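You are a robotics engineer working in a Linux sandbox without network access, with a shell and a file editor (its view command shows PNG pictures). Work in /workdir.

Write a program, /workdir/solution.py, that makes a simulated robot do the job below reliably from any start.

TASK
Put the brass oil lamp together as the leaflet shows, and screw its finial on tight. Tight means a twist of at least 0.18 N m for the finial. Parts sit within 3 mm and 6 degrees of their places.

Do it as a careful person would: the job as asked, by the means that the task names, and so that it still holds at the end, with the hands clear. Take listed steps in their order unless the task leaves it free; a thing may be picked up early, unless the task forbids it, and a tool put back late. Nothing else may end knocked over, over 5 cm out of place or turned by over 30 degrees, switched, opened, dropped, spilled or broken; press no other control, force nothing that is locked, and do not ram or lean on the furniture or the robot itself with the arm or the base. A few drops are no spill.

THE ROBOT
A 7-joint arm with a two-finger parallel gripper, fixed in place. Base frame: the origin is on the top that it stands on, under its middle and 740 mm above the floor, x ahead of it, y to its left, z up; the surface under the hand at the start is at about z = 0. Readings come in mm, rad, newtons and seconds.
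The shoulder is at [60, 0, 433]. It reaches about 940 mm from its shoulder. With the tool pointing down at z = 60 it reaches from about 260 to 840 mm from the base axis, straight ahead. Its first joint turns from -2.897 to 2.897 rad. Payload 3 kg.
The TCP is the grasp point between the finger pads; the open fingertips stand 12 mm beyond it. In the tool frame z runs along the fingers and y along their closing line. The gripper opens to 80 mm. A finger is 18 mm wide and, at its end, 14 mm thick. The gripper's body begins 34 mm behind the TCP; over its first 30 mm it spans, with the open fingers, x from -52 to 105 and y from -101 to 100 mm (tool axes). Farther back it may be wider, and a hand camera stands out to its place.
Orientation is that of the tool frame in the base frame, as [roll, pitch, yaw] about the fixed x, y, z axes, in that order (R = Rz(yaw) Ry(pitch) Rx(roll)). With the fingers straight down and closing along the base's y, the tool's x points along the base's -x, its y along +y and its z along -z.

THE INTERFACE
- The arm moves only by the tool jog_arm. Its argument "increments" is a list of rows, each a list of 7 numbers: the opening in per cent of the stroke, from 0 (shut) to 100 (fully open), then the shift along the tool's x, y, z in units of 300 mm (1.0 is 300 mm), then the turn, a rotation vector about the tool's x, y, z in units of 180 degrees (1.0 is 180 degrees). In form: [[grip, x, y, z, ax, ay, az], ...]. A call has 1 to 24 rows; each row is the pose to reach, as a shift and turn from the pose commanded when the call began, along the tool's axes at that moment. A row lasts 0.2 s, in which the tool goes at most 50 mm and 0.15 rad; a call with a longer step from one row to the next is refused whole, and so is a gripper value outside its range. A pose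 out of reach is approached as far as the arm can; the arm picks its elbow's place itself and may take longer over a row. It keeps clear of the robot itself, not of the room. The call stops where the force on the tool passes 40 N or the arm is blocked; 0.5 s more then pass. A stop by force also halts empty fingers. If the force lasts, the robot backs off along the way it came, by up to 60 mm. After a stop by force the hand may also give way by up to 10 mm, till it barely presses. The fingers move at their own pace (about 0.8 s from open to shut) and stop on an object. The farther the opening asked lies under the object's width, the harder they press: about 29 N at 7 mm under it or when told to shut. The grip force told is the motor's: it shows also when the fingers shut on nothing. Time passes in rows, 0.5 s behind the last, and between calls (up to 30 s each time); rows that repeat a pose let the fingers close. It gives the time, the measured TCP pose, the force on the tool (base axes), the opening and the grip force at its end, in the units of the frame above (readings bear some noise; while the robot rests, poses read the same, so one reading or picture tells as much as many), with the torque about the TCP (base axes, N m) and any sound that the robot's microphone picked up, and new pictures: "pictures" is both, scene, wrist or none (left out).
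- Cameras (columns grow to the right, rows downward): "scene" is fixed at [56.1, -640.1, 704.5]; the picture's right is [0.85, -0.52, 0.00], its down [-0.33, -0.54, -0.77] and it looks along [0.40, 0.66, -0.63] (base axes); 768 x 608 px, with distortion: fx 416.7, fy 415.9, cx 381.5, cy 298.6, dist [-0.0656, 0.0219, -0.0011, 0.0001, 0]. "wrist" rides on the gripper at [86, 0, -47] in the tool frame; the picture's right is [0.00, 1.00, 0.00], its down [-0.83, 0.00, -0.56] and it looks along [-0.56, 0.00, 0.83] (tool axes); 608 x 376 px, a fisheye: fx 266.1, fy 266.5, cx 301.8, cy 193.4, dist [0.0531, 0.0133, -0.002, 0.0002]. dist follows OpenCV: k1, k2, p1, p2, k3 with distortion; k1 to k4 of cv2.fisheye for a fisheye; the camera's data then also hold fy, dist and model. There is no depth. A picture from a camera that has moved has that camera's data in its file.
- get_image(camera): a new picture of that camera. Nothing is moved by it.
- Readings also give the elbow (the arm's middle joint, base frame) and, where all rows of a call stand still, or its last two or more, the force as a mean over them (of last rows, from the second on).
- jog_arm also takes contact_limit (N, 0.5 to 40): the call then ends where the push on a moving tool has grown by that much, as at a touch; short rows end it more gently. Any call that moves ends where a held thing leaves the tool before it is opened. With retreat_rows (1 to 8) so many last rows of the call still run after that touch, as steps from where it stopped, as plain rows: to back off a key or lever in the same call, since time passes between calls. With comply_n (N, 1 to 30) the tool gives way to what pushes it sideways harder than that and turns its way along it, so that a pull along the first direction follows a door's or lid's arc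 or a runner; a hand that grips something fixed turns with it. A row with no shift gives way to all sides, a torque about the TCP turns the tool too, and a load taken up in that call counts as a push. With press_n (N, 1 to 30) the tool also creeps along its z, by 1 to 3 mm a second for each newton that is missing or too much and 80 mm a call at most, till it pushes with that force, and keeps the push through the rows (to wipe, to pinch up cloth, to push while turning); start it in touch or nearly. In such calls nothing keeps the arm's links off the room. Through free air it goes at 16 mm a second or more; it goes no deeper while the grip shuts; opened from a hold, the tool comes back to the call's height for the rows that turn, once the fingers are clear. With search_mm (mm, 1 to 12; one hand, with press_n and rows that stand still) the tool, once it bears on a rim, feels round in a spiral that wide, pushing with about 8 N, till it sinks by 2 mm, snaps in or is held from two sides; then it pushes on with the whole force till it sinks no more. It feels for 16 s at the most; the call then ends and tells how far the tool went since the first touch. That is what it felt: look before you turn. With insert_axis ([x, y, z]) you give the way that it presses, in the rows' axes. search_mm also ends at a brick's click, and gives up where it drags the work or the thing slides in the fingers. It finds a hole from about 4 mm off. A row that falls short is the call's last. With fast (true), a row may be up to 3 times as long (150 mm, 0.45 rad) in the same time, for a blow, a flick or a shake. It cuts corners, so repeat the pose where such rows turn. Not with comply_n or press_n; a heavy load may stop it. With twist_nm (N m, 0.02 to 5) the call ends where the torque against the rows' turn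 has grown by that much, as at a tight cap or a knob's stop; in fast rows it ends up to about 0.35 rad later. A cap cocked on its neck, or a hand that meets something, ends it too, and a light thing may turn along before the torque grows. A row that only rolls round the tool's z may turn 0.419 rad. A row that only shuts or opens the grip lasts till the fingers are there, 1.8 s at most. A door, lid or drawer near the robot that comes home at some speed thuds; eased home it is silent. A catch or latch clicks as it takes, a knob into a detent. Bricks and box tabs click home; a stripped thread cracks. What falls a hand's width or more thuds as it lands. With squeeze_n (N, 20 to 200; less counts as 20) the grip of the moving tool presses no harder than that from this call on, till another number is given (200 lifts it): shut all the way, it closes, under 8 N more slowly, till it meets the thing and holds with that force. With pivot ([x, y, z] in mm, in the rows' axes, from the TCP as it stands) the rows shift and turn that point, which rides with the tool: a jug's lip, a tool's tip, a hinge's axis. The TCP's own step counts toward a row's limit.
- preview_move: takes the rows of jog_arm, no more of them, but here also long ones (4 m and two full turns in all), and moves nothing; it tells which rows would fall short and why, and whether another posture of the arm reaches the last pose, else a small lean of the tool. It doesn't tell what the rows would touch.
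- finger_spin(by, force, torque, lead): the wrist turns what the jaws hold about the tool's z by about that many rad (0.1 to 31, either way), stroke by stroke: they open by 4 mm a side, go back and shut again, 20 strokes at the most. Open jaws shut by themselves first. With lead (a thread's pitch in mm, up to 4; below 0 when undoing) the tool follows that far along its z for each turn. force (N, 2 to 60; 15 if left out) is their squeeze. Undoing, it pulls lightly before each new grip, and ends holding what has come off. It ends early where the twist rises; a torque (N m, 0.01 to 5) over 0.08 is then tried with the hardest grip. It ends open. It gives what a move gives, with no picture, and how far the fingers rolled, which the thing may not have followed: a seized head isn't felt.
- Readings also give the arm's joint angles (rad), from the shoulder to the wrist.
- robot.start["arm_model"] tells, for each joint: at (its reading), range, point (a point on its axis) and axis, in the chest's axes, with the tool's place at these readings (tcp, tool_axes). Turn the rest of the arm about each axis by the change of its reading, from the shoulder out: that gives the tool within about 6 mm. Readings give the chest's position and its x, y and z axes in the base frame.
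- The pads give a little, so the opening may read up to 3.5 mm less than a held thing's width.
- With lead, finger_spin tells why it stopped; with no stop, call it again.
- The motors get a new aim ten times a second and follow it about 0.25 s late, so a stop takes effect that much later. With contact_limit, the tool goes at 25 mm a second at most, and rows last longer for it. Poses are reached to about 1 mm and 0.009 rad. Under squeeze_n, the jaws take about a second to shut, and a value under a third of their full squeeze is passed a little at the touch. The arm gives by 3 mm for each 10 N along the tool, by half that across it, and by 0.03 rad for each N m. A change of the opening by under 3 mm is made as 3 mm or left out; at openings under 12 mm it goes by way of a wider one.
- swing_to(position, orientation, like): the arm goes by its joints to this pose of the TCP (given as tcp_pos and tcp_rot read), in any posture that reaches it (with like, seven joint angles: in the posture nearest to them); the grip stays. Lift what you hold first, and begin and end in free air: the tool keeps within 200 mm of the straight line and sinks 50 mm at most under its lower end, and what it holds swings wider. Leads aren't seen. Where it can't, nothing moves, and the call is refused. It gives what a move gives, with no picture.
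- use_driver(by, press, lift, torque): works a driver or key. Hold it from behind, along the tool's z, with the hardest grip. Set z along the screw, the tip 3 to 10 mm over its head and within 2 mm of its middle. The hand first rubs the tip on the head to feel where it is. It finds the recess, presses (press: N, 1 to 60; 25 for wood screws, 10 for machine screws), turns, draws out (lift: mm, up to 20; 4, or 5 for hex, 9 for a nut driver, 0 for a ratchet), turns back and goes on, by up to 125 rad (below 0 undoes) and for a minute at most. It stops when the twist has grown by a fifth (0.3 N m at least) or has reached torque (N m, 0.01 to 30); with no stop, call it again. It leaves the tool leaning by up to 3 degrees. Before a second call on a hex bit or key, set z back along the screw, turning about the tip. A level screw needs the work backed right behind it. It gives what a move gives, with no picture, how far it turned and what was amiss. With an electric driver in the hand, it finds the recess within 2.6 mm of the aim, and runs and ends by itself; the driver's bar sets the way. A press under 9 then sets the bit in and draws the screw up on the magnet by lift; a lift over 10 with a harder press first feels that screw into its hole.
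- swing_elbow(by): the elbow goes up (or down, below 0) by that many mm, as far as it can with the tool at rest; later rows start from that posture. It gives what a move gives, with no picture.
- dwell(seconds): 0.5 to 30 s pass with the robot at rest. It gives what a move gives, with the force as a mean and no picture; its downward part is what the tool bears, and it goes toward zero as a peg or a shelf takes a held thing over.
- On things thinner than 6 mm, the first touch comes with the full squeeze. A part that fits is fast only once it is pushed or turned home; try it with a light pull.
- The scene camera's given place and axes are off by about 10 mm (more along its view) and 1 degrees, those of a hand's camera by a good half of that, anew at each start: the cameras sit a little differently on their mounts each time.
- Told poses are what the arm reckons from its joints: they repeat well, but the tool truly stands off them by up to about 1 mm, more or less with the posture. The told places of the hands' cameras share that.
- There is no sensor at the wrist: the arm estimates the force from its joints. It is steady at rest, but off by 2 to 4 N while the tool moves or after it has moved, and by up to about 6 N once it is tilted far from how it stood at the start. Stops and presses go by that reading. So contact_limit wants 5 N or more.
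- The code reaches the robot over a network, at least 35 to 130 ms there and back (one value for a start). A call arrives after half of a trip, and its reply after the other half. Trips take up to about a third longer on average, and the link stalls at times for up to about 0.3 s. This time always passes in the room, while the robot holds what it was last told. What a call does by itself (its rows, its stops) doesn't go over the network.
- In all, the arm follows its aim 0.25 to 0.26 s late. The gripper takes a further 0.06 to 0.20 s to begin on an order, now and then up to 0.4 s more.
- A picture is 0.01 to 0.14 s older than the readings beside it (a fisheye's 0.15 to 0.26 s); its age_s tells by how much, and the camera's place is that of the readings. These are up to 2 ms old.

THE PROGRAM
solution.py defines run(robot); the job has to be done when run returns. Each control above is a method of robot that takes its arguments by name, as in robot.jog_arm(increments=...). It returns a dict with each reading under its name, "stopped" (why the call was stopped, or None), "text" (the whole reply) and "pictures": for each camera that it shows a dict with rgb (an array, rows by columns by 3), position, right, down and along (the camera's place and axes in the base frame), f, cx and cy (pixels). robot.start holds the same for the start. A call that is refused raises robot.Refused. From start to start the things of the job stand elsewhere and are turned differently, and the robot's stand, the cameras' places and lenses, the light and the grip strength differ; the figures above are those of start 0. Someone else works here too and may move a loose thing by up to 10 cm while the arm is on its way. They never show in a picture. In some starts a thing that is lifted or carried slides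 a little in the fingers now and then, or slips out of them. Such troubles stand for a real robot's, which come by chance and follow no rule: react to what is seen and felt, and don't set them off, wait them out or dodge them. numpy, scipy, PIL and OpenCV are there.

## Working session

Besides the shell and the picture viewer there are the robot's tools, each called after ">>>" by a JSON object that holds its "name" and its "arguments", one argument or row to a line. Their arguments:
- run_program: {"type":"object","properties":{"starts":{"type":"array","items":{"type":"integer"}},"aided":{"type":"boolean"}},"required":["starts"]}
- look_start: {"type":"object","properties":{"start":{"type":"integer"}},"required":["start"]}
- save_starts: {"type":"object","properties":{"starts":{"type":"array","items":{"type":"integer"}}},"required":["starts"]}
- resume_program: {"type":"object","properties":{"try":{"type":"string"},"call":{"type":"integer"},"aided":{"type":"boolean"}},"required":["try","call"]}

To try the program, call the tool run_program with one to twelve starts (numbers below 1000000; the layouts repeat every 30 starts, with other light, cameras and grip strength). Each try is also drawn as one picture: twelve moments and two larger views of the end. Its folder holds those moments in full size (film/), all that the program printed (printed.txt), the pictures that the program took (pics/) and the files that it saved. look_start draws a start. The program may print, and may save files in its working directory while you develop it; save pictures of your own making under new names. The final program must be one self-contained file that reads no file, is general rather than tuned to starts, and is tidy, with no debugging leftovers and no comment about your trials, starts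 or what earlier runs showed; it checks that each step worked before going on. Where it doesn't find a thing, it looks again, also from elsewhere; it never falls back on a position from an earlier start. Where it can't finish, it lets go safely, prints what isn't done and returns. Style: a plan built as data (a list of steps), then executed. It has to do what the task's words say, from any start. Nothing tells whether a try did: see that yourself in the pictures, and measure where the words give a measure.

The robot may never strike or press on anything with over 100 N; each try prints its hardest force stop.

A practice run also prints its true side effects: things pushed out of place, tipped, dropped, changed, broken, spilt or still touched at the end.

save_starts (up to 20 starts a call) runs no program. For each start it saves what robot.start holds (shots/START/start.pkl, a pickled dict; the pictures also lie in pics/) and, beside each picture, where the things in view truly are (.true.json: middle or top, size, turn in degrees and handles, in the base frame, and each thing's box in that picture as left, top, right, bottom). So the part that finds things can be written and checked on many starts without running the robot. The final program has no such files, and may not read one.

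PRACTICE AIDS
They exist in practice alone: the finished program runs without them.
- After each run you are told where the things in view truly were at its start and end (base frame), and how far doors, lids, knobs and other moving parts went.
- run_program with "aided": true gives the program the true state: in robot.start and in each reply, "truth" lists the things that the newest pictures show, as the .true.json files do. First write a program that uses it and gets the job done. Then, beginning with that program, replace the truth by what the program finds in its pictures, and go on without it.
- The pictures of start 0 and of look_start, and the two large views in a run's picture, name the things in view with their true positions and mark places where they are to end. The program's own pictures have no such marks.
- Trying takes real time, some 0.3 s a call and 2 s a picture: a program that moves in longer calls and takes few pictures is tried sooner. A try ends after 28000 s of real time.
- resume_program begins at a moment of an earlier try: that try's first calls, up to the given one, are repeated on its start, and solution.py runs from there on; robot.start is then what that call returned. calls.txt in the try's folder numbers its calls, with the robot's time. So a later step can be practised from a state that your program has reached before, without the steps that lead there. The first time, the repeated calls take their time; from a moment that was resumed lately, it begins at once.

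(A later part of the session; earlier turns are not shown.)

```bash
cd /workdir && cat src/d_see* src/e_arm*
```

```text
# ---------------------------------------------------------------- reading pictures

TABLE_COLOUR = np.array([0.78, 1.0, 0.87])
EDGE_INSET = 0.2


def sample(image, pixels):
    """Values of a one-channel image between its pixels."""
    return ndimage.map_coordinates(image, [pixels[..., 1], pixels[..., 0]], order=1, mode="nearest")


def is_green(rgb):
    r, g, b = np.moveaxis(rgb, -1, 0)
    return (r < 0.92 * g) & (r > 0.6 * g) & (b > 0.72 * g) & (b < 1.05 * g) & (g > 12)


def circle(centre, axis, radius, count):
    u, v = square_to(axis)
    angles = np.linspace(0, 2 * np.pi, count, endpoint=False)[:, None]
    return centre + radius * (np.cos(angles) * u + np.sin(angles) * v)


def thinned(points, count):
    return points[::len(points) // count + 1]


class Blob(NamedTuple):
    """A brass patch: points on its outline, and which of them border on the table."""
    edge: np.ndarray
    on_table: np.ndarray


class View:
    """A picture, sorted by colour, and the camera that took it."""

    def __init__(self, picture, tool=None, opening=0.0):
        self.tool, self.opening = tool, opening
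        self.camera = Pose(np.array(picture["position"], float),
                           np.column_stack([picture[axis] for axis in ("right", "down", "along")]))
        self.focus = np.array([picture["f"], picture["fy"]])
        self.centre = np.array([picture["cx"], picture["cy"]])
        self.fisheye, self.dist = picture["model"] == "fisheye", picture["dist"]
        self.rgb = picture["rgb"]
        self.size = np.array(self.rgb.shape[1::-1])

        rgb = cv2.GaussianBlur(self.rgb.astype(np.float32), (0, 0), 0.7)
        glare = np.minimum(rgb[..., 0], rgb[..., 1]) > 225
        smooth = cv2.GaussianBlur(rgb, (0, 0), 1.0)
        green = is_green(smooth)
        if green.mean() > 0.03:
            table = np.median(smooth[green], axis=0)
            gain = (TABLE_COLOUR * table[1] / table).astype(np.float32)
            rgb, smooth = rgb * gain, smooth * gain
        r, g, b = np.moveaxis(rgb, -1, 0)
        yellow = r - 0.9 * b
        purity = yellow / (r + g + b + 12)
        brass = (((purity > 0.16) | (yellow > 60)) & (g > 0.4 * r) & (r > 0.72 * g)
                 & (b < 0.68 * g + 0.2 * (g - 150).clip(0)))
        brass = ndimage.binary_opening(brass, np.ones((2, 2)))
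        glare &= ndimage.binary_dilation(brass, iterations=8)
        self.brass = brass | glare
        self.green = is_green(smooth)
        self.light = r + g
        self.paper = ~self.green & (smooth.min(axis=2) > 1.15 * np.median(g[green] if green.any() else g))
        self.blobs = self.trace([np.where(glare, 0.25, purity), np.where(glare, 120, yellow)])

    def mount_at(self, mount):
        self.camera = Pose(self.tool.p + self.tool.R @ mount.p, self.tool.R @ mount.R)

    def project(self, points):
        x, y, z = np.moveaxis((points - self.camera.p) @ self.camera.R, -1, 0)
        k = self.dist
        if self.fisheye:
            radius = np.hypot(x, y) + 1e-9
            angle = np.minimum(np.arctan2(radius, z), 1.8)
            scale = angle * np.polyval([*k[3::-1], 1], angle ** 2) / radius
        else:
            depth = np.maximum(z, 0.5 * np.hypot(x, y)) + 1e-9
            scale = np.polyval([k[1], k[0], 1], (x * x + y * y) / depth ** 2) / depth
        return np.stack([x * scale, y * scale], axis=-1) * self.focus + self.centre

    def on_level(self, pixels, height):
        """Where the rays through these pixels meet a level plane."""
        flat = (pixels - self.centre) / self.focus
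        bent = np.linalg.norm(flat, axis=-1, keepdims=True) + 1e-9
        plain = bent
        for _ in range(6):
            plain = bent / np.polyval([*(self.dist[3::-1] if self.fisheye else self.dist[1::-1]), 1], plain ** 2)
        angle = plain if self.fisheye else np.arctan(plain)
        rays = np.concatenate([flat / bent * np.sin(angle), np.cos(angle)], axis=-1) @ self.camera.R.T
        return self.camera.p + rays * (self.camera.p[2] - height) / np.maximum(-rays[..., 2:], 1e-3)

    def distance_to(self, point):
        return np.linalg.norm(point - self.camera.p)

    def lookup(self, image, pixels):
        """An image's values at the nearest pixels; 0 outside it."""
        column, row = np.moveaxis(np.clip(pixels.round().astype(int), 0, self.size - 1), -1, 0)
        return image[row, column] * np.all((pixels >= 0) & (pixels < self.size), axis=-1)

    def cover(self, shapes, margin=0):
        """The pixels covered by convex shapes, each given by points in the room."""
        mask = np.zeros(self.size[::-1], np.uint8)
        for points in shapes:
            cv2.fillConvexPoly(mask, cv2.convexHull((16 * self.project(points)).astype(np.int32)), 1, shift=4)
        return cv2.dilate(mask, cv2.getStructuringElement(cv2.MORPH_ELLIPSE, (2 * margin + 1,) * 2)) > 0

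    def silhouette(self, bodies, margin=0):
        return self.cover([piece for body in bodies for piece in body.slices()], margin)

    def unhidden(self, bodies=()):
        """The pixels that are taken up neither by the lens's rim, nor the hand, nor these bodies."""
        half = self.opening / 2
        boxes = [box_points((-21, 21), (y, y + 26), (-40, -35)) for y in range(-104, 104, 26)]
        for side in ([1, 1, 1, 1], [1, -1, 1, 1]):
            boxes += [box_points((-10, 10), (half - 1, half + 15), (-8, 13.5)) * side,
                      box_points((-11, 11), (half + 2, half + 28), (-35, -8)) * side]
        mask = np.zeros(self.size[::-1], np.uint8)
        cv2.circle(mask, tuple(int(v) for v in self.centre), 300, 1, -1)
        cv2.rectangle(mask, (0, 0), tuple(int(v) for v in self.size - 1), 0, 6)
        hand = self.cover(placed(box, self.tool.R, self.tool.p)[:, :3] for box in boxes)
        return (mask > 0) & ~hand & ~self.silhouette(bodies, 3)

    def trace(self, images):
        """The brass patches, their borders moved to where each image is halfway between in and out."""
        blobs, steps = [], np.linspace(-2.4, 2.4, 25)
        for contour in cv2.findContours(self.brass.astype(np.uint8), cv2.RETR_EXTERNAL, cv2.CHAIN_APPROX_NONE)[0]:
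            if cv2.contourArea(contour) < 25:
                continue
            edge = contour[:, 0].astype(float)
            tangent = ndimage.gaussian_filter1d(edge, 2.0, axis=0, order=1, mode="wrap")
            outward = unit(np.c_[-tangent[:, 1], tangent[:, 0]] + 1e-9)
            for image in images:
                values = sample(image, edge[:, None] + steps[:, None] * outward[:, None])
                inner, outer = values[:, 1:5].mean(axis=1, keepdims=True), values[:, -3:].mean(axis=1, keepdims=True)
                share = np.clip((values - outer) / np.maximum(inner - outer, 1e-3), 0, 1)
                share[:, :3] = 1
                edge = edge + (0.2 * share.sum(axis=1, keepdims=True) - 2.5) * outward
            on_table = self.lookup(self.green, edge + 3.5 * outward) | self.lookup(self.green, edge + 6 * outward)
            blobs.append(Blob(edge + EDGE_INSET * outward, on_table))
        return blobs

    def round_spot(self, centre, axis, radius, reach):
        """The pixel at the middle of a small round face or hole, or None.

        It is looked for up to reach (mm) from centre, in the plane square to the axis.
        """
        step = 0.2
        line = np.arange(-reach - 2 * radius, reach + 2 * radius, step)
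        u, v = square_to(axis)
        plane = centre + line[None, :, None] * u + line[:, None, None] * v
        patch = cv2.remap(np.sqrt(self.rgb.astype(np.float32)), self.project(plane).astype(np.float32), None,
                          cv2.INTER_CUBIC)
        dv, du = np.gradient(cv2.GaussianBlur(patch, (0, 0), 1.0), step, axis=(0, 1))
        grain = np.sum((du + 1j * dv) ** 2, axis=2)
        grain /= np.abs(grain) + 4 * np.sqrt(np.abs(grain)) + 1
        span = np.arange(-int(1.8 * radius / step), int(1.8 * radius / step) + 1) * step
        offsets = span[None, :] + 1j * span[:, None]
        band = np.exp(-0.5 * ((np.abs(offsets) - radius) / 0.45) ** 2)
        ring = band / band.sum() * np.exp(2j * np.angle(offsets))
        score = cv2.filter2D(grain.real, -1, ring.real) + cv2.filter2D(grain.imag, -1, ring.imag)
        best = np.argmax(np.where(np.hypot(*np.meshgrid(line, line)) <= reach, score, 0))
        self.last_score = score.flat[best]
        if score.flat[best] < 0.15:
            return None
        patches = ndimage.label(score > 0.8 * score.flat[best])[0]
        weights = (patches == patches.flat[best]) * (score - 0.8 * score.flat[best])
        return self.project(np.tensordot(weights / weights.sum(), plane, 2))


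def outline_distance(view, body, pixels):
    """How far (in pixels) each pixel lies outside the body's outline in a view; below 0 is inside."""
    rings = view.project(body.rings(40))
    distance = np.full(len(pixels), np.inf)
    for pair in zip(rings, rings[1:]):
        points = np.vstack(pair)
        hull = points[cv2.convexHull(points.astype(np.float32), returnPoints=False)[:, 0]]
        sides = np.diff(hull, axis=0, append=hull[:1])
        normals = sides[:, ::-1] * [1, -1] / (np.hypot(*sides.T)[:, None] + 1e-12)
        distance = np.minimum(distance, (pixels @ normals.T - np.sum(normals * hull, axis=1)).max(axis=1))
    return distance


def settle(misfit, count, rounds=8):
    """The few numbers that bring misfit(numbers) to 0, with little heed for outliers."""
    numbers = np.zeros(count)
    for k in range(rounds):
        errors = misfit(numbers)
        slopes = np.column_stack([(misfit(numbers + 0.05 * e) - errors) / 0.05 for e in np.eye(count)])
        weighted = slopes.T / (1 + (errors / max(1.0, 6 * 0.5 ** k)) ** 2)
        step = -np.linalg.solve(weighted @ slopes + 0.05 * np.eye(count), weighted @ errors)
        numbers += np.clip(step, -8, 8)
        if k >= 2 and np.abs(step).max() < 0.05:
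            break
    return numbers


class Fit(NamedTuple):
    """A body laid over a brass patch; a cost below 0 speaks for it."""
    body: Body
    cost: float


def fit_rest(view, edge, rest):
    """The place and turn in which a part, resting in this way, best explains an outline."""
    turning = 0.1 < rest.lean < 3.0

    def middle_of(pixels):
        return view.on_level((pixels.min(axis=0) + pixels.max(axis=0)) / 2, rest.height)[:2]

    def guess(azimuth):
        seen = middle_of(edge)
        place = 2 * seen - middle_of(view.project(rest.at(*seen, azimuth).points()))
        return np.abs(outline_distance(view, rest.at(*place, azimuth), edge)).mean(), *place, azimuth

    def fitted(start):
        def body(numbers):
            return rest.at(*(start[:2] + numbers[:2]), start[2] + numbers[2] / 20 if turning else 0.0)

        found = body(settle(lambda numbers: outline_distance(view, body(numbers), edge), 3 if turning else 2))
        misfit = np.log1p((outline_distance(view, found, edge) / 0.8) ** 2).mean()
        return Fit(found, min(misfit + bore_doubt(view, found) - 1.5, 1.0))

    guesses = np.array(sorted(map(guess, np.arange(12) * np.pi / 6 if turning else [0.0])))
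    rough = rest.at(*guesses[0, 1:])
    if guesses[0, 0] > 1.5 + 2.5 * view.focus[0] / view.distance_to(rough.middle):
        return Fit(rough, 1.0)
    return min(map(fitted, guesses[:3, 1:]), key=lambda fit: fit.cost)


def bore_doubt(view, body):
    """From 0, if the bore shows dark on the face that looks at the camera, to 0.8 if it does not."""
    facing = unit(view.camera.p - body.middle) @ body.axis
    if abs(facing) < 0.45 or body.part is FOOT or (body.part is FINIAL and facing > 0):
        return 0.5
    mouth = body.top if facing > 0 else body.base
    inside, around = (sample(view.light, view.project(circle(mouth, body.axis, r, 12))).mean() for r in (1.8, 6.0))
    return 0.8 * min(inside / around, 1.0)


def edge_near(view, body, unhidden, within):
    """The points between brass and table that lie within some pixels of a body's outline."""
    edge = np.vstack([np.zeros((0, 2))] + [blob.edge[blob.on_table] for blob in view.blobs])
    edge = edge[view.lookup(unhidden & view.silhouette([body], within + 1), edge)]
    return thinned(edge[np.abs(outline_distance(view, body, edge)) < within], 90)


class Close(NamedTuple):
    """A body as a close view shows it, the pixels by which its outline looks inset, and whether it fits."""
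    body: Body
    inset: float
    fits: bool


def fit_close(view, unhidden, body, inset, slack):
    """Refines a body by its outline and bore; slack tells how freely each of six numbers may change.

    They are its shift along x, y and z, its two leans, and the inset.
    """
    bore = None
    if body.part is not FINIAL and unit(view.camera.p - body.top) @ body.axis > 0.6:
        bore = view.round_spot(body.top, body.axis, BORE - 0.1, 8)
    slack, numbers = np.array(slack) + 1e-3, np.zeros(6)
    leans = np.array(square_to(body.axis)) / 40

    def moved(by):
        axis = unit(body.axis + by[3:5] @ leans)
        return Body(body.part, body.middle + by[:3] - axis * body.part.height / 2, axis)

    def misfit(change):
        by = numbers + slack * change
        found = moved(by)
        aside = [] if bore is None else np.tile(view.project(found.top) - bore, 16)
        return np.r_[outline_distance(view, found, edge) + inset + by[5], aside, np.tile(by / slack, 2)]

    for within in (20, 6, 3):
        edge = edge_near(view, moved(numbers), unhidden, within)
        numbers = numbers + slack * settle(misfit, 6)
    errors = misfit(np.zeros(6))[:len(edge)]
    view.dbg = (len(edge), bore is not None, np.abs(errors).mean() if len(edge) else 0)
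    return Close(moved(numbers), inset + numbers[5], np.sum(np.abs(errors) < 1.2) > max(20, 0.6 * len(edge)))


def bare_share(view, body, unhidden):
    """The share of a body's place in which the view shows the bare table; 0 if the place is hidden."""
    if view.distance_to(body.middle) > 700:
        return 0.0
    place = view.silhouette([body])
    seen = place & unhidden
    return view.green[seen].mean() if seen.sum() > max(30, 0.25 * place.sum()) else 0.0


# ---------------------------------------------------------------- moving the arm

class Failure(Exception):
    """A step that did not work, with the reason."""


class OutOfReach(Failure):
    """A move for which no pose is in reach and clear."""


class GiveUp(Exception):
    """A state from which the job cannot go on."""


class Arm:
    """The robot, moved by poses in the base frame."""

    def __init__(self, robot):
        self.robot, self.reply = robot, robot.start
        self.opening = 80.0
        self.calls_left = 1500

    @property
    def pose(self):
        return Pose(np.array(self.reply["tcp_pos"], float),
                    Rotation.from_euler("xyz", self.reply["tcp_rot"]).as_matrix())

    @property
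    def joints(self):
        return np.array(self.reply["joint angles"], float)

    @property
    def gap(self):
        return self.reply["finger_gap"]

    def call(self, control, **arguments):
        self.calls_left -= 1
        if self.calls_left == 0:
            raise GiveUp("it takes too many moves")
        try:
            self.reply = getattr(self.robot, control)(**arguments)
        except self.robot.Refused as refusal:
            raise Failure(f"{control} was refused: {refusal}") from refusal
        return self.reply

    def rows(self, poses):
        here = self.pose
        return [[float(v) for v in (self.opening / 0.8, *(here.R.T @ (to.p - here.p) / 300),
                                    *(rotvec(here.R.T @ to.R) / np.pi))] for to in poses]

    def is_at(self, pose, within=4.0):
        here = self.pose
        return np.linalg.norm(here.p - pose.p) < within and np.linalg.norm(rotvec(here.R.T @ pose.R)) < 0.04

    def follow(self, poses, **options):
        """Runs through the poses; tells whether it got to the last."""
        for first in range(0, len(poses), 23):
            batch = poses[first:first + 23]
            self.call("jog_arm", increments=self.rows(batch + batch[-1:]), pictures="none", **options)
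            if self.reply["stopped"] or not self.is_at(batch[-1]):
                return False
        return True

    def line(self, goal, step=35.0, **options):
        return self.follow(self.pose.between(goal, step, step / 300), **options)

    def reaches(self, poses):
        """Asks the robot whether it can run through these poses from where it is."""
        try:
            return "would fall short" not in self.robot.preview_move(increments=self.rows(poses))["text"]
        except self.robot.Refused:
            return False

    def set_opening(self, opening, **options):
        self.opening = float(np.clip(opening, 0, 80))
        self.follow([self.pose], **options)

    def swing(self, q, halvings=2):
        """Goes by the joints to a posture, in shorter stages if the robot finds no way."""
        goal = tool_pose(q)
        try:
            self.call("swing_to", position=goal.p.tolist(), like=[float(v) for v in q],
                      orientation=Rotation.from_matrix(goal.R).as_euler("xyz").tolist())
        except Failure:
            if halvings == 0:
                raise
            self.swing((self.joints + q) / 2, halvings - 1)
            self.swing(q, halvings - 1)

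    def picture(self):
        self.call("jog_arm", increments=self.rows([self.pose]), pictures="wrist")
        return self.reply["pictures"]["wrist"]


# ---------------------------------------------------------------- planning the moves

HIGH = 350.0
TABLE = Block(UP[None], np.zeros(1), 1.0)


def hand_spheres(opening, held=None):
    spheres = np.vstack([HAND, finger_points(opening)])
    if held is not None:
        points = held.points()
        spheres = np.vstack([spheres, np.c_[points, np.zeros(len(points))]])
    return spheres


def clearance(pose, q, hand, obstacles):
    """The room left round the hand and the forearm in one posture."""
    return min(room_left(placed(hand, pose.R, pose.p), obstacles), room_left(arm_spheres(q)[4:], obstacles))


class Station(NamedTuple):
    """Poses to be run through in straight lines, and the posture for the first."""
    poses: list
    q: np.ndarray
    cost: float


def is_clear(poses, hand, obstacles, least=0.0):
    """Whether the hand has room on straight lines through the poses."""
    path = poses[:1] + [p for a, b in zip(poses, poses[1:]) for p in a.between(b, 30, 0.3)]
    return all(room_left(placed(hand, p.R, p.p), obstacles) >= least for p in path[::-1])


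def stations(options, hand, obstacles, near):
    """Those of the (poses, cost) options that are in reach and clear, the best first."""
    found = []
    for poses, cost in options:
        if not is_clear(poses, hand, obstacles):
            continue
        joints = [posture(poses[-1])]
        for pose in poses[-2::-1]:
            joints.append(None if joints[-1] is None else solve_joints(pose, joints[-1]))
        if joints[-1] is not None and all(room_left(arm_spheres(q)[4:], obstacles) >= 0 for q in joints):
            effort = max(map(strain, joints)) + 0.02 * joints[0][4] ** 2 + 0.002 * (joints[-1][6] - near[6]) ** 2
            found.append(Station(poses, joints[-1], cost + effort))
    return sorted(found, key=lambda station: station.cost)


def raised(q, height):
    """A posture like q with the tool at this height at least, and at an easy reach."""
    pose = tool_pose(q)
    if pose.p[2] >= height:
        return q
    wrist = (pose.p - TOOL_LENGTH * pose.R[:, 2] - SHOULDER) * [1, 1, 0]
    reach = np.linalg.norm(wrist)
    outward = np.clip(np.clip(reach, 400, 620) - reach, pose.p[2] - height, height - pose.p[2])
    return solve_joints(pose.at_height(height).shifted(unit(wrist) * outward), q)


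def joint_path(postures, spacing=0.08):
    path = [postures[0]]
    for a, b in zip(postures, postures[1:]):
        count = int(np.ceil(np.max(np.abs(b - a) * [2, 2, 2, 2, 1, 1, 0.6]) / spacing))
        path += [a + (b - a) * k / count for k in range(1, count + 1)]
    return path


def route(start, goal, hand, obstacles):
    """Postures that lead from one to another: the lowest clear way, else the one with most room."""
    ends = min(0.0, *(clearance(tool_pose(q), q, hand, obstacles) for q in (start, goal)))
    best, most = None, -12.0
    for heights in [(0, 0), (130, 130), (0, 280), (280, 0), (280, 280), (HIGH, HIGH), (HIGH + 90, HIGH + 90)]:
        vias = [raised(start, heights[0]), raised(goal, heights[1])]
        if any(q is None for q in vias):
            continue
        path = joint_path([start, *vias, goal])
        room = min(clearance(tool_pose(q), q, hand, obstacles) for q in path) - ends
        if room > most:
            best, most = path, room
        if room > -1:
            break
    if best is None:
        raise Failure("no clear way leads there")
    return best


def paced(poses, step):
    """Poses along the same way, about a step (mm) apart, easing in and out."""
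    lengths = np.cumsum([0] + [max(np.linalg.norm(b.p - a.p), 300 * np.linalg.norm(rotvec(a.R.T @ b.R)))
                               for a, b in zip(poses, poses[1:])]) + 1e-6 * np.arange(len(poses))
    speeds = np.ones(int(np.ceil(lengths[-1] / step)) + 1)
    speeds[[0, -1]] = 0.5
    result = []
    for place in np.interp(np.cumsum(speeds) / speeds.sum() * lengths[-1], lengths, np.arange(len(poses))):
        k = min(int(place), len(poses) - 2)
        a, b, share = poses[k], poses[k + 1], place - k
        result.append(Pose(a.p + (b.p - a.p) * share, a.R @ spin(rotvec(a.R.T @ b.R) * share)))
    return result
```

```bash
cd /workdir && cat src/f_world*
```

```text
# ---------------------------------------------------------------- knowing the table

class Sighting:
    """The outline of one thing in one view."""

    def __init__(self, view, edge):
        self.view, self.edge, self.fits = view, thinned(edge, 60), {}

    def fit(self, rest):
        if rest not in self.fits:
            self.fits[rest] = fit_rest(self.view, self.edge, rest)
        return self.fits[rest]


class Thing:
    """Something of brass on the table, known by its sightings."""

    def __init__(self):
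        self.sightings, self.body, self.rest = [], None, None

    def cost(self, rest):
        return sum(sighting.fit(rest).cost for sighting in self.sightings[-7:])

    def take_as(self, rest):
        self.rest = rest
        self.body = self.sightings[-1].fit(rest).body


class World:
    """What the wrist camera has shown: its own mount, the loose parts, the lamp and the leaflet."""

    def __init__(self, picture, tool):
        camera = View(picture).camera
        self.mount = self.told_mount = Pose(tool.R.T @ (camera.p - tool.p), tool.R.T @ camera.R)
        self.views, self.things, self.named, self.walls = [], [], {}, []
        self.rests = {part: part.rests[:1] for part in [FOOT] + STACK} | {FINIAL: FINIAL.rests}
        self.lamp, self.stacked, self.tips = None, [], []

    def view(self, picture, tool, opening):
        view = View(picture, tool, opening)
        view.mount_at(self.mount)
        return view

    def lamp_bodies(self):
        if self.lamp is None:
            return []
        return [Body(ROD, self.lamp)] + [Body(p, self.lamp + seat_of(p) * UP) for p in [FOOT] + self.stacked]

    def bodies(self, without=None):
        """All that is known to stand on the table, but for one part (FOOT: the whole lamp)."""
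        loose = [thing.body for thing in self.things if thing is not self.named.get(without)]
        return loose + ([] if without is FOOT else self.lamp_bodies())

    def obstacles(self, without=None):
        loose = [thing.body for thing in self.things if thing is not self.named.get(without)]
        posts = [post for body in loose for post in body.posts(3.0)]
        if without is not FOOT and self.lamp is not None:
            posts += [Post(self.lamp[:2], 45, 22, 3.0), Post(self.lamp[:2], 5, ROD.height, 10.0)]
            posts += [post for body in self.lamp_bodies()[1:] for post in body.posts(6.0)]
        return [TABLE] + STAND + self.walls + posts

    def is_free(self, spot):
        """Whether there is bare table round a spot, with room for the hand over it."""
        if room_left(np.array([[*spot[:2], 30, 50], [*spot[:2], 100, 110]]), self.obstacles()[1:]) < 0:
            return False
        ring = np.vstack([circle(spot, UP, radius, 12) for radius in (30, 70)])
        return np.any([view.lookup(view.green, view.project(ring)) for view in self.views], axis=0).all()

    def take_in(self, view, held=None):
        """Notes the things that a view shows whole, and forgets those in whose place it shows the table."""
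        in_hand = [] if held is None else [held.carried_by(view.tool)]
        if self.lamp is not None:
            self.follow_lamp(view, view.unhidden(self.bodies(FOOT) + in_hand))
        unhidden = view.unhidden(self.lamp_bodies() + in_hand)
        self.things = [thing for thing in self.things if bare_share(view, thing.body, unhidden) < 0.6]
        rests = [rest for rests in self.rests.values() for rest in rests]
        for blob in view.blobs:
            if blob.on_table.mean() > 0.7 and view.lookup(unhidden, blob.edge).mean() > 0.85:
                self.note(Sighting(view, blob.edge[blob.on_table]), rests)
        self.name_things()

    def note(self, sighting, rests):
        """Adds a sighting to the thing at its place, if one of these rests explains it."""
        view = sighting.view
        place = view.on_level(sighting.edge.mean(axis=0), 10)
        if not rests or view.distance_to(place) > min(700, 2.2 * view.camera.p[2]):
            return
        rest = min(rests, key=lambda rest: sighting.fit(rest).cost)
        body, cost = sighting.fit(rest)
        if cost < 0:
            thing = next((t for t in self.things if np.linalg.norm(t.body.middle - body.middle) < 22), None)
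            if thing is None:
                self.things.append(thing := Thing())
            thing.sightings.append(sighting)
            thing.take_as(rest)

    def expect_anyhow(self, part):
        """From now on the part may be on the table in any of its rests."""
        self.rests[part] = part.rests

    def remove(self, part):
        """The part is no longer on the table."""
        self.things = [thing for thing in self.things if thing is not self.named.get(part)]
        self.named.pop(part, None)
        self.rests.pop(part, None)

    def follow_lamp(self, view, unhidden):
        """Finds the lamp anew if the view shows the table in a part of its place."""
        if bare_share(view, Body(FOOT, self.lamp), unhidden) < 0.08:
            return
        line = np.arange(-120, 121, 3.0)
        places = self.lamp + np.stack([*np.meshgrid(line, line), np.zeros((len(line),) * 2)], axis=-1).reshape(-1, 1, 3)
        inner, outer = (view.project(places + circle(z * UP, UP, r, 24)) for z, r in ((5, 56), (0, 65)))
        green, brass = view.green & unhidden, view.brass & unhidden
        scores = (view.lookup(brass, inner) * 1.0 - 2 * view.lookup(green, inner) + view.lookup(green, outer)).mean(axis=1)
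        best = places[scores > scores.max() - 0.03, 0].mean(axis=0)
        if scores.max() > 0.9 and np.linalg.norm(best - self.lamp) > 5:
            self.lamp = best

    def height_error(self, view, part):
        """How far over its seat a view from the side shows the part on the rod; None if it does not."""
        unhidden = view.unhidden(self.lamp_bodies()[1:] + self.bodies(FOOT))
        evidence = np.where(view.brass, 1.0, np.where(view.green, -1.0, -0.5)) * unhidden
        seated = Body(part, self.lamp + seat_of(part) * UP)
        errors = np.r_[np.arange(-6, 12, 0.5), np.arange(12, ROD.height - seat_of(part), 2.0)]
        shapes = (view.silhouette([seated.shifted(error * UP)]) & unhidden for error in errors)
        scores, areas = np.array([(evidence[shape].sum(), shape.sum()) for shape in shapes]).T
        best = np.argmax(scores)
        view.dbg = (errors[best], scores[best], areas[best])
        return errors[best] if scores[best] > max(40, 0.5 * areas[best]) else None

    def name_things(self):
        """Shares out the parts among the things, so that all sightings are best explained."""
        parts = list(self.rests)
        best = [[min(self.rests[part], key=thing.cost) for part in parts] for thing in self.things]
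        costs = np.array([[thing.cost(rest) for rest in rests] for thing, rests in zip(self.things, best)])
        self.named = {}
        for row, column in zip(*linear_sum_assignment(np.minimum(costs, 0).reshape(len(best), len(parts)))):
            if costs[row, column] < 0:
                self.things[row].take_as(best[row][column])
                self.named[parts[column]] = self.things[row]

    def calibrate(self):
        """Finds the camera's true mount: the one with which all views agree on where things are."""
        things = list(self.named.values())
        marks = [(s.view, k, thing.rest.height, s.view.project(s.fit(thing.rest).body.middle))
                 for k, thing in enumerate(things) for s in thing.sightings if s.fit(thing.rest).cost < 0]
        marks += [(view, things.index(self.named[FOOT]), ROD.height, pixel) for view, pixel in self.tips] * 2

        def mount(numbers):
            return Pose(self.told_mount.p + numbers[:3], self.told_mount.R @ spin(numbers[3:6] / 500))

        def misfit(numbers):
            places = numbers[6:].reshape(-1, 2)
            for view in self.views:
                view.mount_at(mount(numbers))
            errors = [view.project(np.r_[places[k], height]) - pixel for view, k, height, pixel in marks]
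            return np.r_[np.ravel(errors), numbers[:6] / 15]

        guess = np.r_[np.zeros(6), np.ravel([thing.body.middle[:2] for thing in things])]
        for scale in (3.0, 0.4):
            result = least_squares(misfit, guess, loss="soft_l1", f_scale=scale, max_nfev=40)
            guess = result.x
        self.mount = mount(result.x)
        self.things, self.spread = [], np.median(np.abs(misfit(result.x)))
        for view in self.views:
            self.take_in(view)

    def find_leaflet(self, bearing):
        """Finds the leaflet by its paper against the table; tells whether it is there."""
        inside = [(a, t) for a in np.linspace(-198, 198, 9) for t in (12, 60, 150)]
        inside += [(a, t) for a in (-198, 198) for t in (30, 90, 120)]
        outside = [(a, -12) for a in np.linspace(-198, 198, 17)]
        outside += [(a, t) for a in (-222, 222) for t in range(0, 121, 20)]
        across, along = np.array(inside + outside).T
        signs = np.r_[np.ones(len(inside)), -np.ones(len(outside))]
        behind, height = np.where(along > 0, 0.451, 1.0) * along, 0.892 * along.clip(0)
        maps = [cv2.GaussianBlur((v.paper * 1.0 - v.green) * v.unhidden(), (0, 0), 4) for v in self.views]

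        def scores(places):
            x, y, facing = places.T[..., None]
            c, s = np.cos(facing), np.sin(facing)
            points = np.stack([x - behind * c - across * s, y - behind * s + across * c, height + 0 * x], axis=-1)
            return np.mean([v.lookup(m, v.project(points)) for v, m in zip(self.views, maps)], axis=0) @ signs

        places = np.array([(*(SHOULDER + r * heading(b))[:2], b + np.pi + turn) for r in range(340, 800, 25)
                           for b in bearing + np.arange(-1.3, 1.3, 0.06) for turn in np.arange(-1.2, 1.21, 0.12)])
        steps = np.stack(np.meshgrid(*[np.linspace(-1, 1, 5)] * 3), axis=-1).reshape(-1, 3) * [24, 24, 0.12]
        for scale in (1, 0.5, 0.25, 0.12, 0):
            leaders = places[np.argsort(-scores(places))[:8]]
            places = (leaders[:, None] + scale * steps).reshape(-1, 3)
        self.leaflet, self.leaflet_score = leaders[0], scores(leaders)[0] / len(signs)
        self.walls = leaflet_blocks(*leaders[0])
        return self.leaflet_score > 0.2
```

```bash
cd /workdir && cat src/g_job*
```

```text
# ---------------------------------------------------------------- grips

AZIMUTHS = np.radians(np.arange(0, 360, 10))
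TILT_RANGE = (-0.55, 0.93)
ON_TABLE = (3, 3, 0, 0, 0, 3)
IN_HAND = (3, 3, 3, 0, 0, 0)
ASKEW = (3, 3, 3, 1.5, 1.5, 0)
SEARCH_SPOTS = [(0, 330), (0.6, 330), (1.2, 330), (0.8, 560), (0.3, 620), (-0.3, 620), (-0.8, 560), (-1.2, 330), (-0.6, 330)]
PROBES = [np.zeros(3)] * 2 + [r * heading(a + r) for r in (1.3, 2.5) for a in np.arange(6) * np.pi / 3]


def tip_depth(tilt):
    """How far the fingers' lowest corner lies under the TCP."""
    return 12 * np.cos(tilt) + 9 * abs(np.sin(tilt))


def upright_grip(body, azimuth, tilt):
    back = max(0.0, 12 * np.sin(tilt) - 9 * np.cos(tilt))
    return Pose(body.base + (body.part.toe + tip_depth(tilt)) * UP - back * heading(azimuth), hand_down(azimuth, tilt))


def threading_grips(body):
    """(pose, cost) of the grips that lean the hand out of the rod's way, or that let it spin the finial."""
    tilts = {0.0: 0.0} if body.part is FINIAL else {0.72: 0.0, 0.85: 0.07}
    return [(upright_grip(body, azimuth, tilt), cost) for azimuth in AZIMUTHS for tilt, cost in tilts.items()]


def moving_grips(body):
    """(pose, cost) of the grips to move a body by; those by which it can be stood up cost the least."""
    if body.is_upright:
        return [(upright_grip(body, azimuth, tilt), 0.0) for azimuth in AZIMUTHS[::2] for tilt in (-0.4, 0.0, 0.4)]
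    lean, toward = np.arccos(np.clip(body.axis[2], -1, 1)), np.arctan2(body.axis[1], body.axis[0])
    belly = body.base + body.part.belly * body.axis
    grips = []
    for azimuth in toward + (np.array([0, np.pi]) if lean < 3 else AZIMUTHS[::3]):
        turn = np.copysign(lean, np.cos(azimuth - toward))
        for tilt in (-0.52, -0.4, -0.2, 0.0, 0.25, 0.5, 0.75, 0.9):
            left = abs(tilt + turn - np.clip(tilt + turn, *TILT_RANGE))
            along = np.clip(tip_depth(0.9) + 2.5 - body.part.belly, 0, 7) if left < 0.8 else 2.0
            place = belly + along * unit(body.axis * [1, 1, 0] + 1e-9) * np.sin(lean)
            grips.append((Pose(place, hand_down(azimuth, tilt)).at_height(max(place[2], tip_depth(tilt) + 2)),
                          min(left, 0.7 + 0.05 * left)))
    return grips


def approaches(grips):
    """Ways to each grip, along the fingers or from above, with two stops to look from."""
    return [([grip.shifted(120 * way), grip.shifted(40 * way), grip], cost + extra) for grip, cost in grips
            for way, extra in ((-grip.R[:, 2], 0.0), (UP, 0.01))]


def opening_for(part):
    return part.width + (12 if part.width < 2 * part.radius else 16)


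def upright_at(held, R, base):
    """The tool's pose, turned about as R, in which the held part stands upright at base."""
    R = spin(np.cross(R @ held.axis, UP)) @ R
    return Pose(base - R @ held.base, R)


def rod_room(held):
    """How far the rod can pass through the held part before it comes close to the hand or the camera."""
    lengths = np.arange(0, 150.0)
    x, _, z = (held.base + lengths[:, None] * held.axis).T
    return lengths[np.argmax(((z < -31) & (x < 24)) | (z < 0.38 * x - 88) | (x > 70))]


# ---------------------------------------------------------------- the job

class Job:
    """The arm, what it knows of the table, and what it holds (in the tool's frame)."""

    def __init__(self, robot):
        self.arm = Arm(robot)
        self.world = World(robot.start["pictures"]["wrist"], self.arm.pose)
        self.bearing = work_bearing(View(robot.start["pictures"]["scene"]), self.arm.pose.p)
        self.held, self.inset = None, 0.0
        self.way_out = None
        self.last_seen = {}

    # -------- getting about

    def hand(self):
        return hand_spheres(max(self.arm.gap, self.arm.opening), self.held)

    def look(self):
        view = self.world.view(self.arm.picture(), self.arm.pose, self.arm.gap)
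        self.check_hold()
        self.world.take_in(view, self.held)
        self.last_seen |= {part: thing.body.base for part, thing in self.world.named.items()}
        return view

    def check_hold(self):
        if self.held is not None and self.arm.gap < self.held.part.width - 6:
            part = self.held.part
            self.release()
            raise Failure(f"the {part.name} slipped out of the fingers")

    def move(self, goal, step=20.0, **options):
        arrived = self.arm.line(goal, step, **options)
        self.check_hold()
        return arrived

    def leave(self):
        """Goes back the way by which the hand came in among things."""
        if self.way_out is not None:
            goal, self.way_out = self.way_out, None
            self.arm.follow(paced([self.arm.pose, goal], 20 if self.held is None else 10))
            self.check_hold()

    def swing_over(self, q):
        """Changes to the arm's posture of q, high over the table."""
        arm = self.arm
        higher = raised(arm.joints, HIGH)
        self.move(arm.pose.at_height(HIGH) if higher is None else tool_pose(higher))
        if arm.pose.p[2] < HIGH - 40 and not self.move(arm.pose.at_height(HIGH)):
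            raise Failure("the hand does not get up high enough to swing the arm over")
        for joints in (arm.joints, q):
            arm.swing(np.array([joints[0], 0, joints[2], 2.0, 0, 1.14, joints[6]]))
            self.check_hold()

    def travel(self, station):
        arm = self.arm
        for again in (False, True):
            if again or abs(arm.joints[2] - station.q[2]) > 1.2:
                self.swing_over(station.q)
            path = route(arm.joints, station.q, self.hand(), self.world.obstacles())
            poses = [arm.pose] + [tool_pose(q) for q in path[1:-1]] + station.poses[:1]
            arrived = arm.follow(paced(poses, 40 if self.held is None else 20))
            self.check_hold()
            if arrived:
                return
        raise Failure("the arm does not get where it should")

    def visit(self, options, without=None):
        """Goes to the first pose of the best option that is in reach and clear, and returns its poses."""
        found = stations(options, self.hand(), self.world.obstacles(without), self.arm.joints)
        for station in found[:12:3]:
            self.travel(station)
            if len(station.poses) == 1 or self.arm.reaches(station.poses[1:]):
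                return station.poses
        raise OutOfReach("no pose for it is in reach and clear")

    def camera_over(self, spot, R, height):
        return Pose(spot - R @ self.world.mount.p, R).at_height(height)

    def look_down_on(self, spot, height, turn=0.0):
        """Looks from straight over a spot; turn is how far the camera should stand from the arm's side."""
        azimuth = bearing_of(spot) + np.pi + turn
        self.visit([([self.camera_over(spot, hand_down(azimuth + more, tilt), height)], 0.3 * more ** 2 + 0.1 * (0.5 - tilt))
                    for more in np.arange(-0.9, 1.0, 0.3) for tilt in (-0.2, 0.1, 0.3, 0.5)])
        return self.look()

    # -------- finding things

    def survey(self):
        """Looks over the table from high up, further round each time till the foot and the leaflet are seen."""
        arm, world = self.arm, self.world
        arm.line(arm.pose.at_height(400))
        sweep = np.array([-0.7, 0, 0.7]) * (1 if bearing_of(arm.pose.p) < self.bearing else -1)
        for turns in (sweep, [1.4, 0.35, -0.35, -1.4]):
            for bearing in self.bearing + np.array(turns):
                pose = Pose(SHOULDER + 400 * heading(bearing), hand_down(bearing + np.pi, 0.25)).at_height(400)
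                with suppress(OutOfReach):
                    self.visit([([pose], 0.0)])
                    world.views.append(self.look())
            if FOOT in world.named:
                world.calibrate()
                if world.find_leaflet(self.bearing):
                    return

    def surveyed(self):
        return FOOT in self.world.named and bool(self.world.walls)

    def calibrate(self):
        """Looks down on the rod from three sides, to learn how the camera sits on the hand."""
        world = self.world
        for turn in (-1.5, 0.0, 1.5):
            with suppress(OutOfReach):
                view = self.look_down_on(self.find(FOOT).base, 245, turn)
                world.views.append(view)
                tip = view.round_spot(self.find(FOOT).base + ROD.height * UP, UP, TIP, 11)
                world.tips += [] if tip is None else [(view, tip)]
        self.find(FOOT)
        world.calibrate()
        if len(world.tips) >= 2 and world.spread < 0.6:
            world.lamp = self.find(FOOT).base
            world.remove(FOOT)
            self.search(lambda: len(world.named) == len(world.rests))

    def calibrated(self):
        return self.world.lamp is not None

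    def search(self, found, first=()):
        """Looks down on one spot of the table after the other, till found() is true."""
        spots = [SHOULDER + reach * heading(self.bearing + turn) for turn, reach in SEARCH_SPOTS]
        for spot in [*first, *spots]:
            if found():
                return
            with suppress(OutOfReach):
                self.look_down_on(spot, 260)

    def find(self, part):
        """Where a part is on the table; it is looked for if that is not known."""
        world = self.world
        if part not in world.named:
            world.expect_anyhow(part)
            self.search(lambda: part in world.named, [self.last_seen[part]] if part in self.last_seen else [])
        if part not in world.named:
            raise GiveUp(f"the {part.name} is nowhere to be seen")
        return world.named[part].body

    # -------- picking up and putting down

    def take(self, part, grips):
        """Picks a part up by one of grips(body); tells whether it still was where and as it had been seen."""
        arm, world = self.arm, self.world
        body = self.find(part)
        arm.opening = opening_for(part)
        poses = self.visit(approaches(grips(body)), part)
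        self.way_out = poses[0]
        for stop in range(2):
            view = self.look()
            seen = world.named[part].body if part in world.named else None
            if seen is None or np.linalg.norm(seen.middle - body.middle) > 10 or seen.axis @ body.axis < 0.95:
                return False
            close = fit_close(view, view.unhidden(world.bodies(part)), seen, 0.0, ON_TABLE)
            if close.fits and unit(view.camera.p - seen.middle)[2] > 0.45:
                poses, body = [pose.shifted(close.body.middle - body.middle) for pose in poses], close.body
            if not is_clear(poses[stop:], self.hand(), world.obstacles(part), -2.0):
                return False
            if not (self.move(poses[1]) if stop == 0 else self.move(poses[2], 5, contact_limit=8)):
                raise Failure(f"the fingers met something on their way to the {part.name}")

        arm.set_opening(0, squeeze_n=60)
        view = world.view(arm.picture(), arm.pose, arm.gap)
        close = fit_close(view, view.unhidden(world.bodies(part)), body, 0.0, ON_TABLE)
        if abs(arm.gap - part.width + 0.6) > 2.5 or (close.fits and np.linalg.norm(close.body.middle - body.middle) > 4):
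            arm.set_opening(opening_for(part))
            raise Failure(f"the fingers did not close on the {part.name} as they should")
        self.held, self.inset = (close.body if close.fits else body).seen_from(arm.pose), close.inset
        world.remove(part)
        self.leave()
        return True

    def release(self):
        part = self.held.part
        self.last_seen[part] = self.held.carried_by(self.arm.pose).base
        self.held = None
        self.world.expect_anyhow(part)
        self.arm.set_opening(opening_for(part))

    def feel_out(self, view):
        """Measures anew how the held part sits in the fingers."""
        body, unhidden = self.held.carried_by(view.tool), view.unhidden(self.world.bodies())
        close = fit_close(view, unhidden, body, self.inset, ASKEW)
        if close.body.axis @ body.axis > np.cos(0.09):
            close = fit_close(view, unhidden, body, self.inset, IN_HAND)
        if close.fits:
            self.held = close.body.seen_from(view.tool)

    def put_down(self):
        """Sets the held part on a free spot, as nearly upright as the hand can turn it."""
        arm, world, held = self.arm, self.world, self.held
        tilt = np.arcsin(arm.pose.R[2, 0])
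        axis = hand_down(0.0, tilt) @ held.axis
        upright = tilt + np.arctan2(axis[0], axis[2])
        turned = np.clip(upright, *TILT_RANGE)
        stands = abs(upright - turned) < held.part.tipping - 0.05
        tilt = turned if stands or held.part is not FINIAL else tilt
        lowest = min((self.hand()[:, :3] @ hand_down(0.0, tilt)[2] - self.hand()[:, 3]).min(), 0.0)
        spots = [SHOULDER * [1, 1, 0] + reach * heading(self.bearing + turn)
                 for reach in (340, 400, 460, 520) for turn in np.arange(-1.2, 1.21, 0.15)]
        spots = sorted(filter(world.is_free, spots), key=lambda spot: np.linalg.norm(spot - arm.pose.p))[:8]
        options = []
        for spot in spots:
            for azimuth in AZIMUTHS[::3]:
                R = hand_down(azimuth, tilt)
                down = Pose(spot - R @ held.middle, R).at_height(1.5 - lowest)
                after = held.carried_by(down)
                grips = threading_grips(Body(held.part, spot))[::9] if stands else sorted(moving_grips(after), key=lambda g: g[1])[:2]
                options.append(([down.shifted(50 * UP), down, down.shifted(-60 * R[:, 2])], np.linalg.norm(spot - arm.pose.p) / 3000, grips))
        hand, obstacles = hand_spheres(opening_for(held.part)), world.obstacles()
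        found = stations([option[:2] for option in options], self.hand(), obstacles, arm.joints)
        grips_after = {id(poses): grips for poses, _, grips in options}
        handy = (station for station in found
                 if any(next_one.cost < 0.45 for next_one in stations(approaches(grips_after[id(station.poses)]), hand, obstacles, station.q)))
        _, down, self.way_out = self.visit([(station.poses, 0.0) for station in list(islice(handy, 4)) or found[:4]])
        self.move(down.shifted(4 * UP), 10)
        self.move(down.shifted(-2.5 * UP), 0.8, contact_limit=5)
        self.release()
        self.leave()
        self.look()

    def fetch(self, part):
        """Gets a part into the hand, upright; it is first stood up or moved if it cannot be gripped so."""
        for _ in range(8):
            if self.held is not None:
                return
            try:
                if self.find(part).is_upright:
                    self.take(part, threading_grips)
                    continue
            except OutOfReach:
                pass
            finally:
                self.leave()
            if self.take(part, moving_grips):
                self.put_down()
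            self.leave()
        raise Failure(f"the {part.name} could not be picked up")

    # -------- at the lamp

    def over_rod(self, R, height, aside=0.0):
        return upright_at(self.held, R, self.world.lamp + aside + height * UP)

    def lowest_on_rod(self):
        seat = seat_of(self.held.part)
        return seat if self.held.part is FINIAL else max(seat + 0.5, ROD.height - rod_room(self.held))

    def sight(self):
        """Holds the camera straight over the rod, to measure its tip and the held part; gives the hand's axes."""
        world, avoid = self.world, None
        for _ in range(4):
            tilt = np.arctan2(self.held.axis[0], -self.held.axis[2])
            points = self.held.points()
            past = next(t for t in tilt - np.arange(0, 2, 0.05) if ((points - world.mount.p) @ hand_down(0.0, t)[0]).max() < -9)
            height = ROD.height + 22 - (points @ hand_down(0.0, past)[2]).min()
            poses = self.visit([([self.camera_over(world.lamp, hand_down(azimuth, past), height),
                                  *(self.over_rod(hand_down(azimuth, tilt), z) for z in (ROD.height + 22, self.lowest_on_rod()))],
                                 0.0 if avoid is None else 0.3 * max(0.0, heading(azimuth) @ avoid)) for azimuth in AZIMUTHS], FOOT)
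            lamp, view = world.lamp, self.look()
            self.feel_out(view)
            if np.array_equal(lamp, world.lamp):
                tip = view.round_spot(lamp + ROD.height * UP, UP, TIP, 7)
                if tip is not None:
                    world.lamp = view.on_level(tip, ROD.height) * [1, 1, 0]
                    return poses[1].R
                avoid = poses[0].R[:, 0]
        raise Failure("the tip of the rod is not seen")

    def enter(self, depth):
        """Brings the held part's bore this deep over the rod's tip; gives the hand's axes."""
        for aside in PROBES:
            R = self.sight()
            if self.held.axis[1] ** 2 > 0.02:
                raise Failure(f"the {self.held.part.name} sits askew in the fingers")
            self.way_out = self.over_rod(R, ROD.height + 22, aside)
            self.move(self.way_out, 10)
            self.move(self.over_rod(R, ROD.height + 6, aside), 6)
            self.move(self.over_rod(R, ROD.height + 3, aside), 3)
            self.move(self.over_rod(R, ROD.height - depth - 3, aside), 1.2, contact_limit=6)
            if self.held.carried_by(self.arm.pose).base[2] < ROD.height - depth:
                return R
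            self.leave()
        raise Failure(f"the {self.held.part.name} does not go onto the rod")

    def thread(self, part):
        self.fetch(part)
        R = self.enter(4.0)
        place = self.held.carried_by(self.arm.pose).base
        for _ in range(2):
            if self.move(self.arm.pose.shifted((self.lowest_on_rod() - place[2]) * UP), 5, contact_limit=8):
                break
            place = self.held.carried_by(self.arm.pose).base
        self.release()
        self.leave()

    def screw_on(self, part):
        arm = self.arm
        self.fetch(part)
        self.enter(3.0)
        grip = self.held.base
        self.held = None
        self.world.expect_anyhow(part)
        for _ in range(5):
            reply = arm.call("finger_spin", by=14, lead=1.0, force=15, torque=0.25)
            arm.opening = arm.gap
            if "twist" in reply["text"]:
                break
        seated = Pose(self.world.lamp + seat_of(part) * UP - arm.pose.R @ grip, arm.pose.R)
        self.move(arm.pose.at_height(seated.p[2]), 3)
        for _ in range(4):
            arm.set_opening(0, squeeze_n=200)
            pose = arm.pose
            arm.follow(pose.between(Pose(pose.p, pose.R @ spin([0, 0, 0.2])), 2, 0.025))
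            arm.set_opening(opening_for(part))
            self.move(pose)
        self.leave()

    def is_seated(self, part):
        """Looks from the side, and from other sides if need be, whether the part sits in its place."""
        world = self.world
        if self.held is not None or part in world.named:
            return False
        middle, tried = world.lamp + (seat_of(part) + part.height / 2) * UP, []
        self.arm.opening = 80.0
        for _ in range(3):
            options = []
            for azimuth in AZIMUTHS[::2]:
                R = hand_down(azimuth, -0.35)
                camera = middle + 190 * heading(azimuth) + 75 * UP
                behind = np.c_[middle + np.linspace(0.2, 2.5, 12)[:, None] * (middle - camera), np.zeros(12)]
                cost = 0.1 * (room_left(behind, world.walls[:1]) < 0) + sum(heading(azimuth) @ t > 0.7 for t in tried)
                options.append(([Pose(camera - R @ world.mount.p, R)], cost))
            tried.append(unit(self.visit(options)[0].R[:, 0] * [1, 1, 0]))
            error = world.height_error(self.look(), part)
            if error is not None and abs(error) <= 3:
                world.remove(part)
                world.stacked.append(part)
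                return True
            if part in world.named:
                break
        return False

    def let_go(self):
        """Leaves the hand empty and clear, as far as that can be done."""
        self.arm.calls_left = 80
        for act in (self.leave, lambda: self.held is None or self.put_down(), self.leave):
            with suppress(Failure, GiveUp):
                act()


def bearing_of(point):
    return np.arctan2(point[1], point[0] - SHOULDER[0])


def work_bearing(scene, fallback):
    """The way from the shoulder to the brass that the fixed camera shows on the table."""
    places = [scene.on_level(blob.edge.mean(axis=0), 10) for blob in scene.blobs if blob.on_table.mean() > 0.6]
    return bearing_of(np.mean([p for p in places if np.linalg.norm(p - SHOULDER) < 1000] or [fallback], axis=0))


# ---------------------------------------------------------------- the plan

class Step(NamedTuple):
    text: str
    action: Callable
    check: Callable
    arguments: tuple = ()


PLAN = [
    Step("find the lamp's foot and the leaflet", Job.survey, Job.surveyed),
    Step("measure the camera and find the parts", Job.calibrate, Job.calibrated),
    *(Step(f"put the {part.name} on the rod", Job.thread, Job.is_seated, (part,)) for part in STACK),
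    Step("screw the finial on tight", Job.screw_on, Job.is_seated, (FINIAL,)),
]
ATTEMPTS = 6


def carry_out(job, step):
    for _ in range(ATTEMPTS):
        try:
            step.action(job, *step.arguments)
        except Failure as failure:
            print(f"{step.text}: {failure}")
        with suppress(Failure):
            job.leave()
            if step.check(job, *step.arguments):
                return
    raise GiveUp(f"it did not work in {ATTEMPTS} attempts")


def run(robot):
    job = Job(robot)
    for number, step in enumerate(PLAN):
        try:
            carry_out(job, step)
        except GiveUp as reason:
            job.let_go()
            print(f"Stopped, as {reason}. Not done: " + "; ".join(rest.text for rest in PLAN[number:]))
            return
    print("The lamp is put together and its finial is tight.")
```

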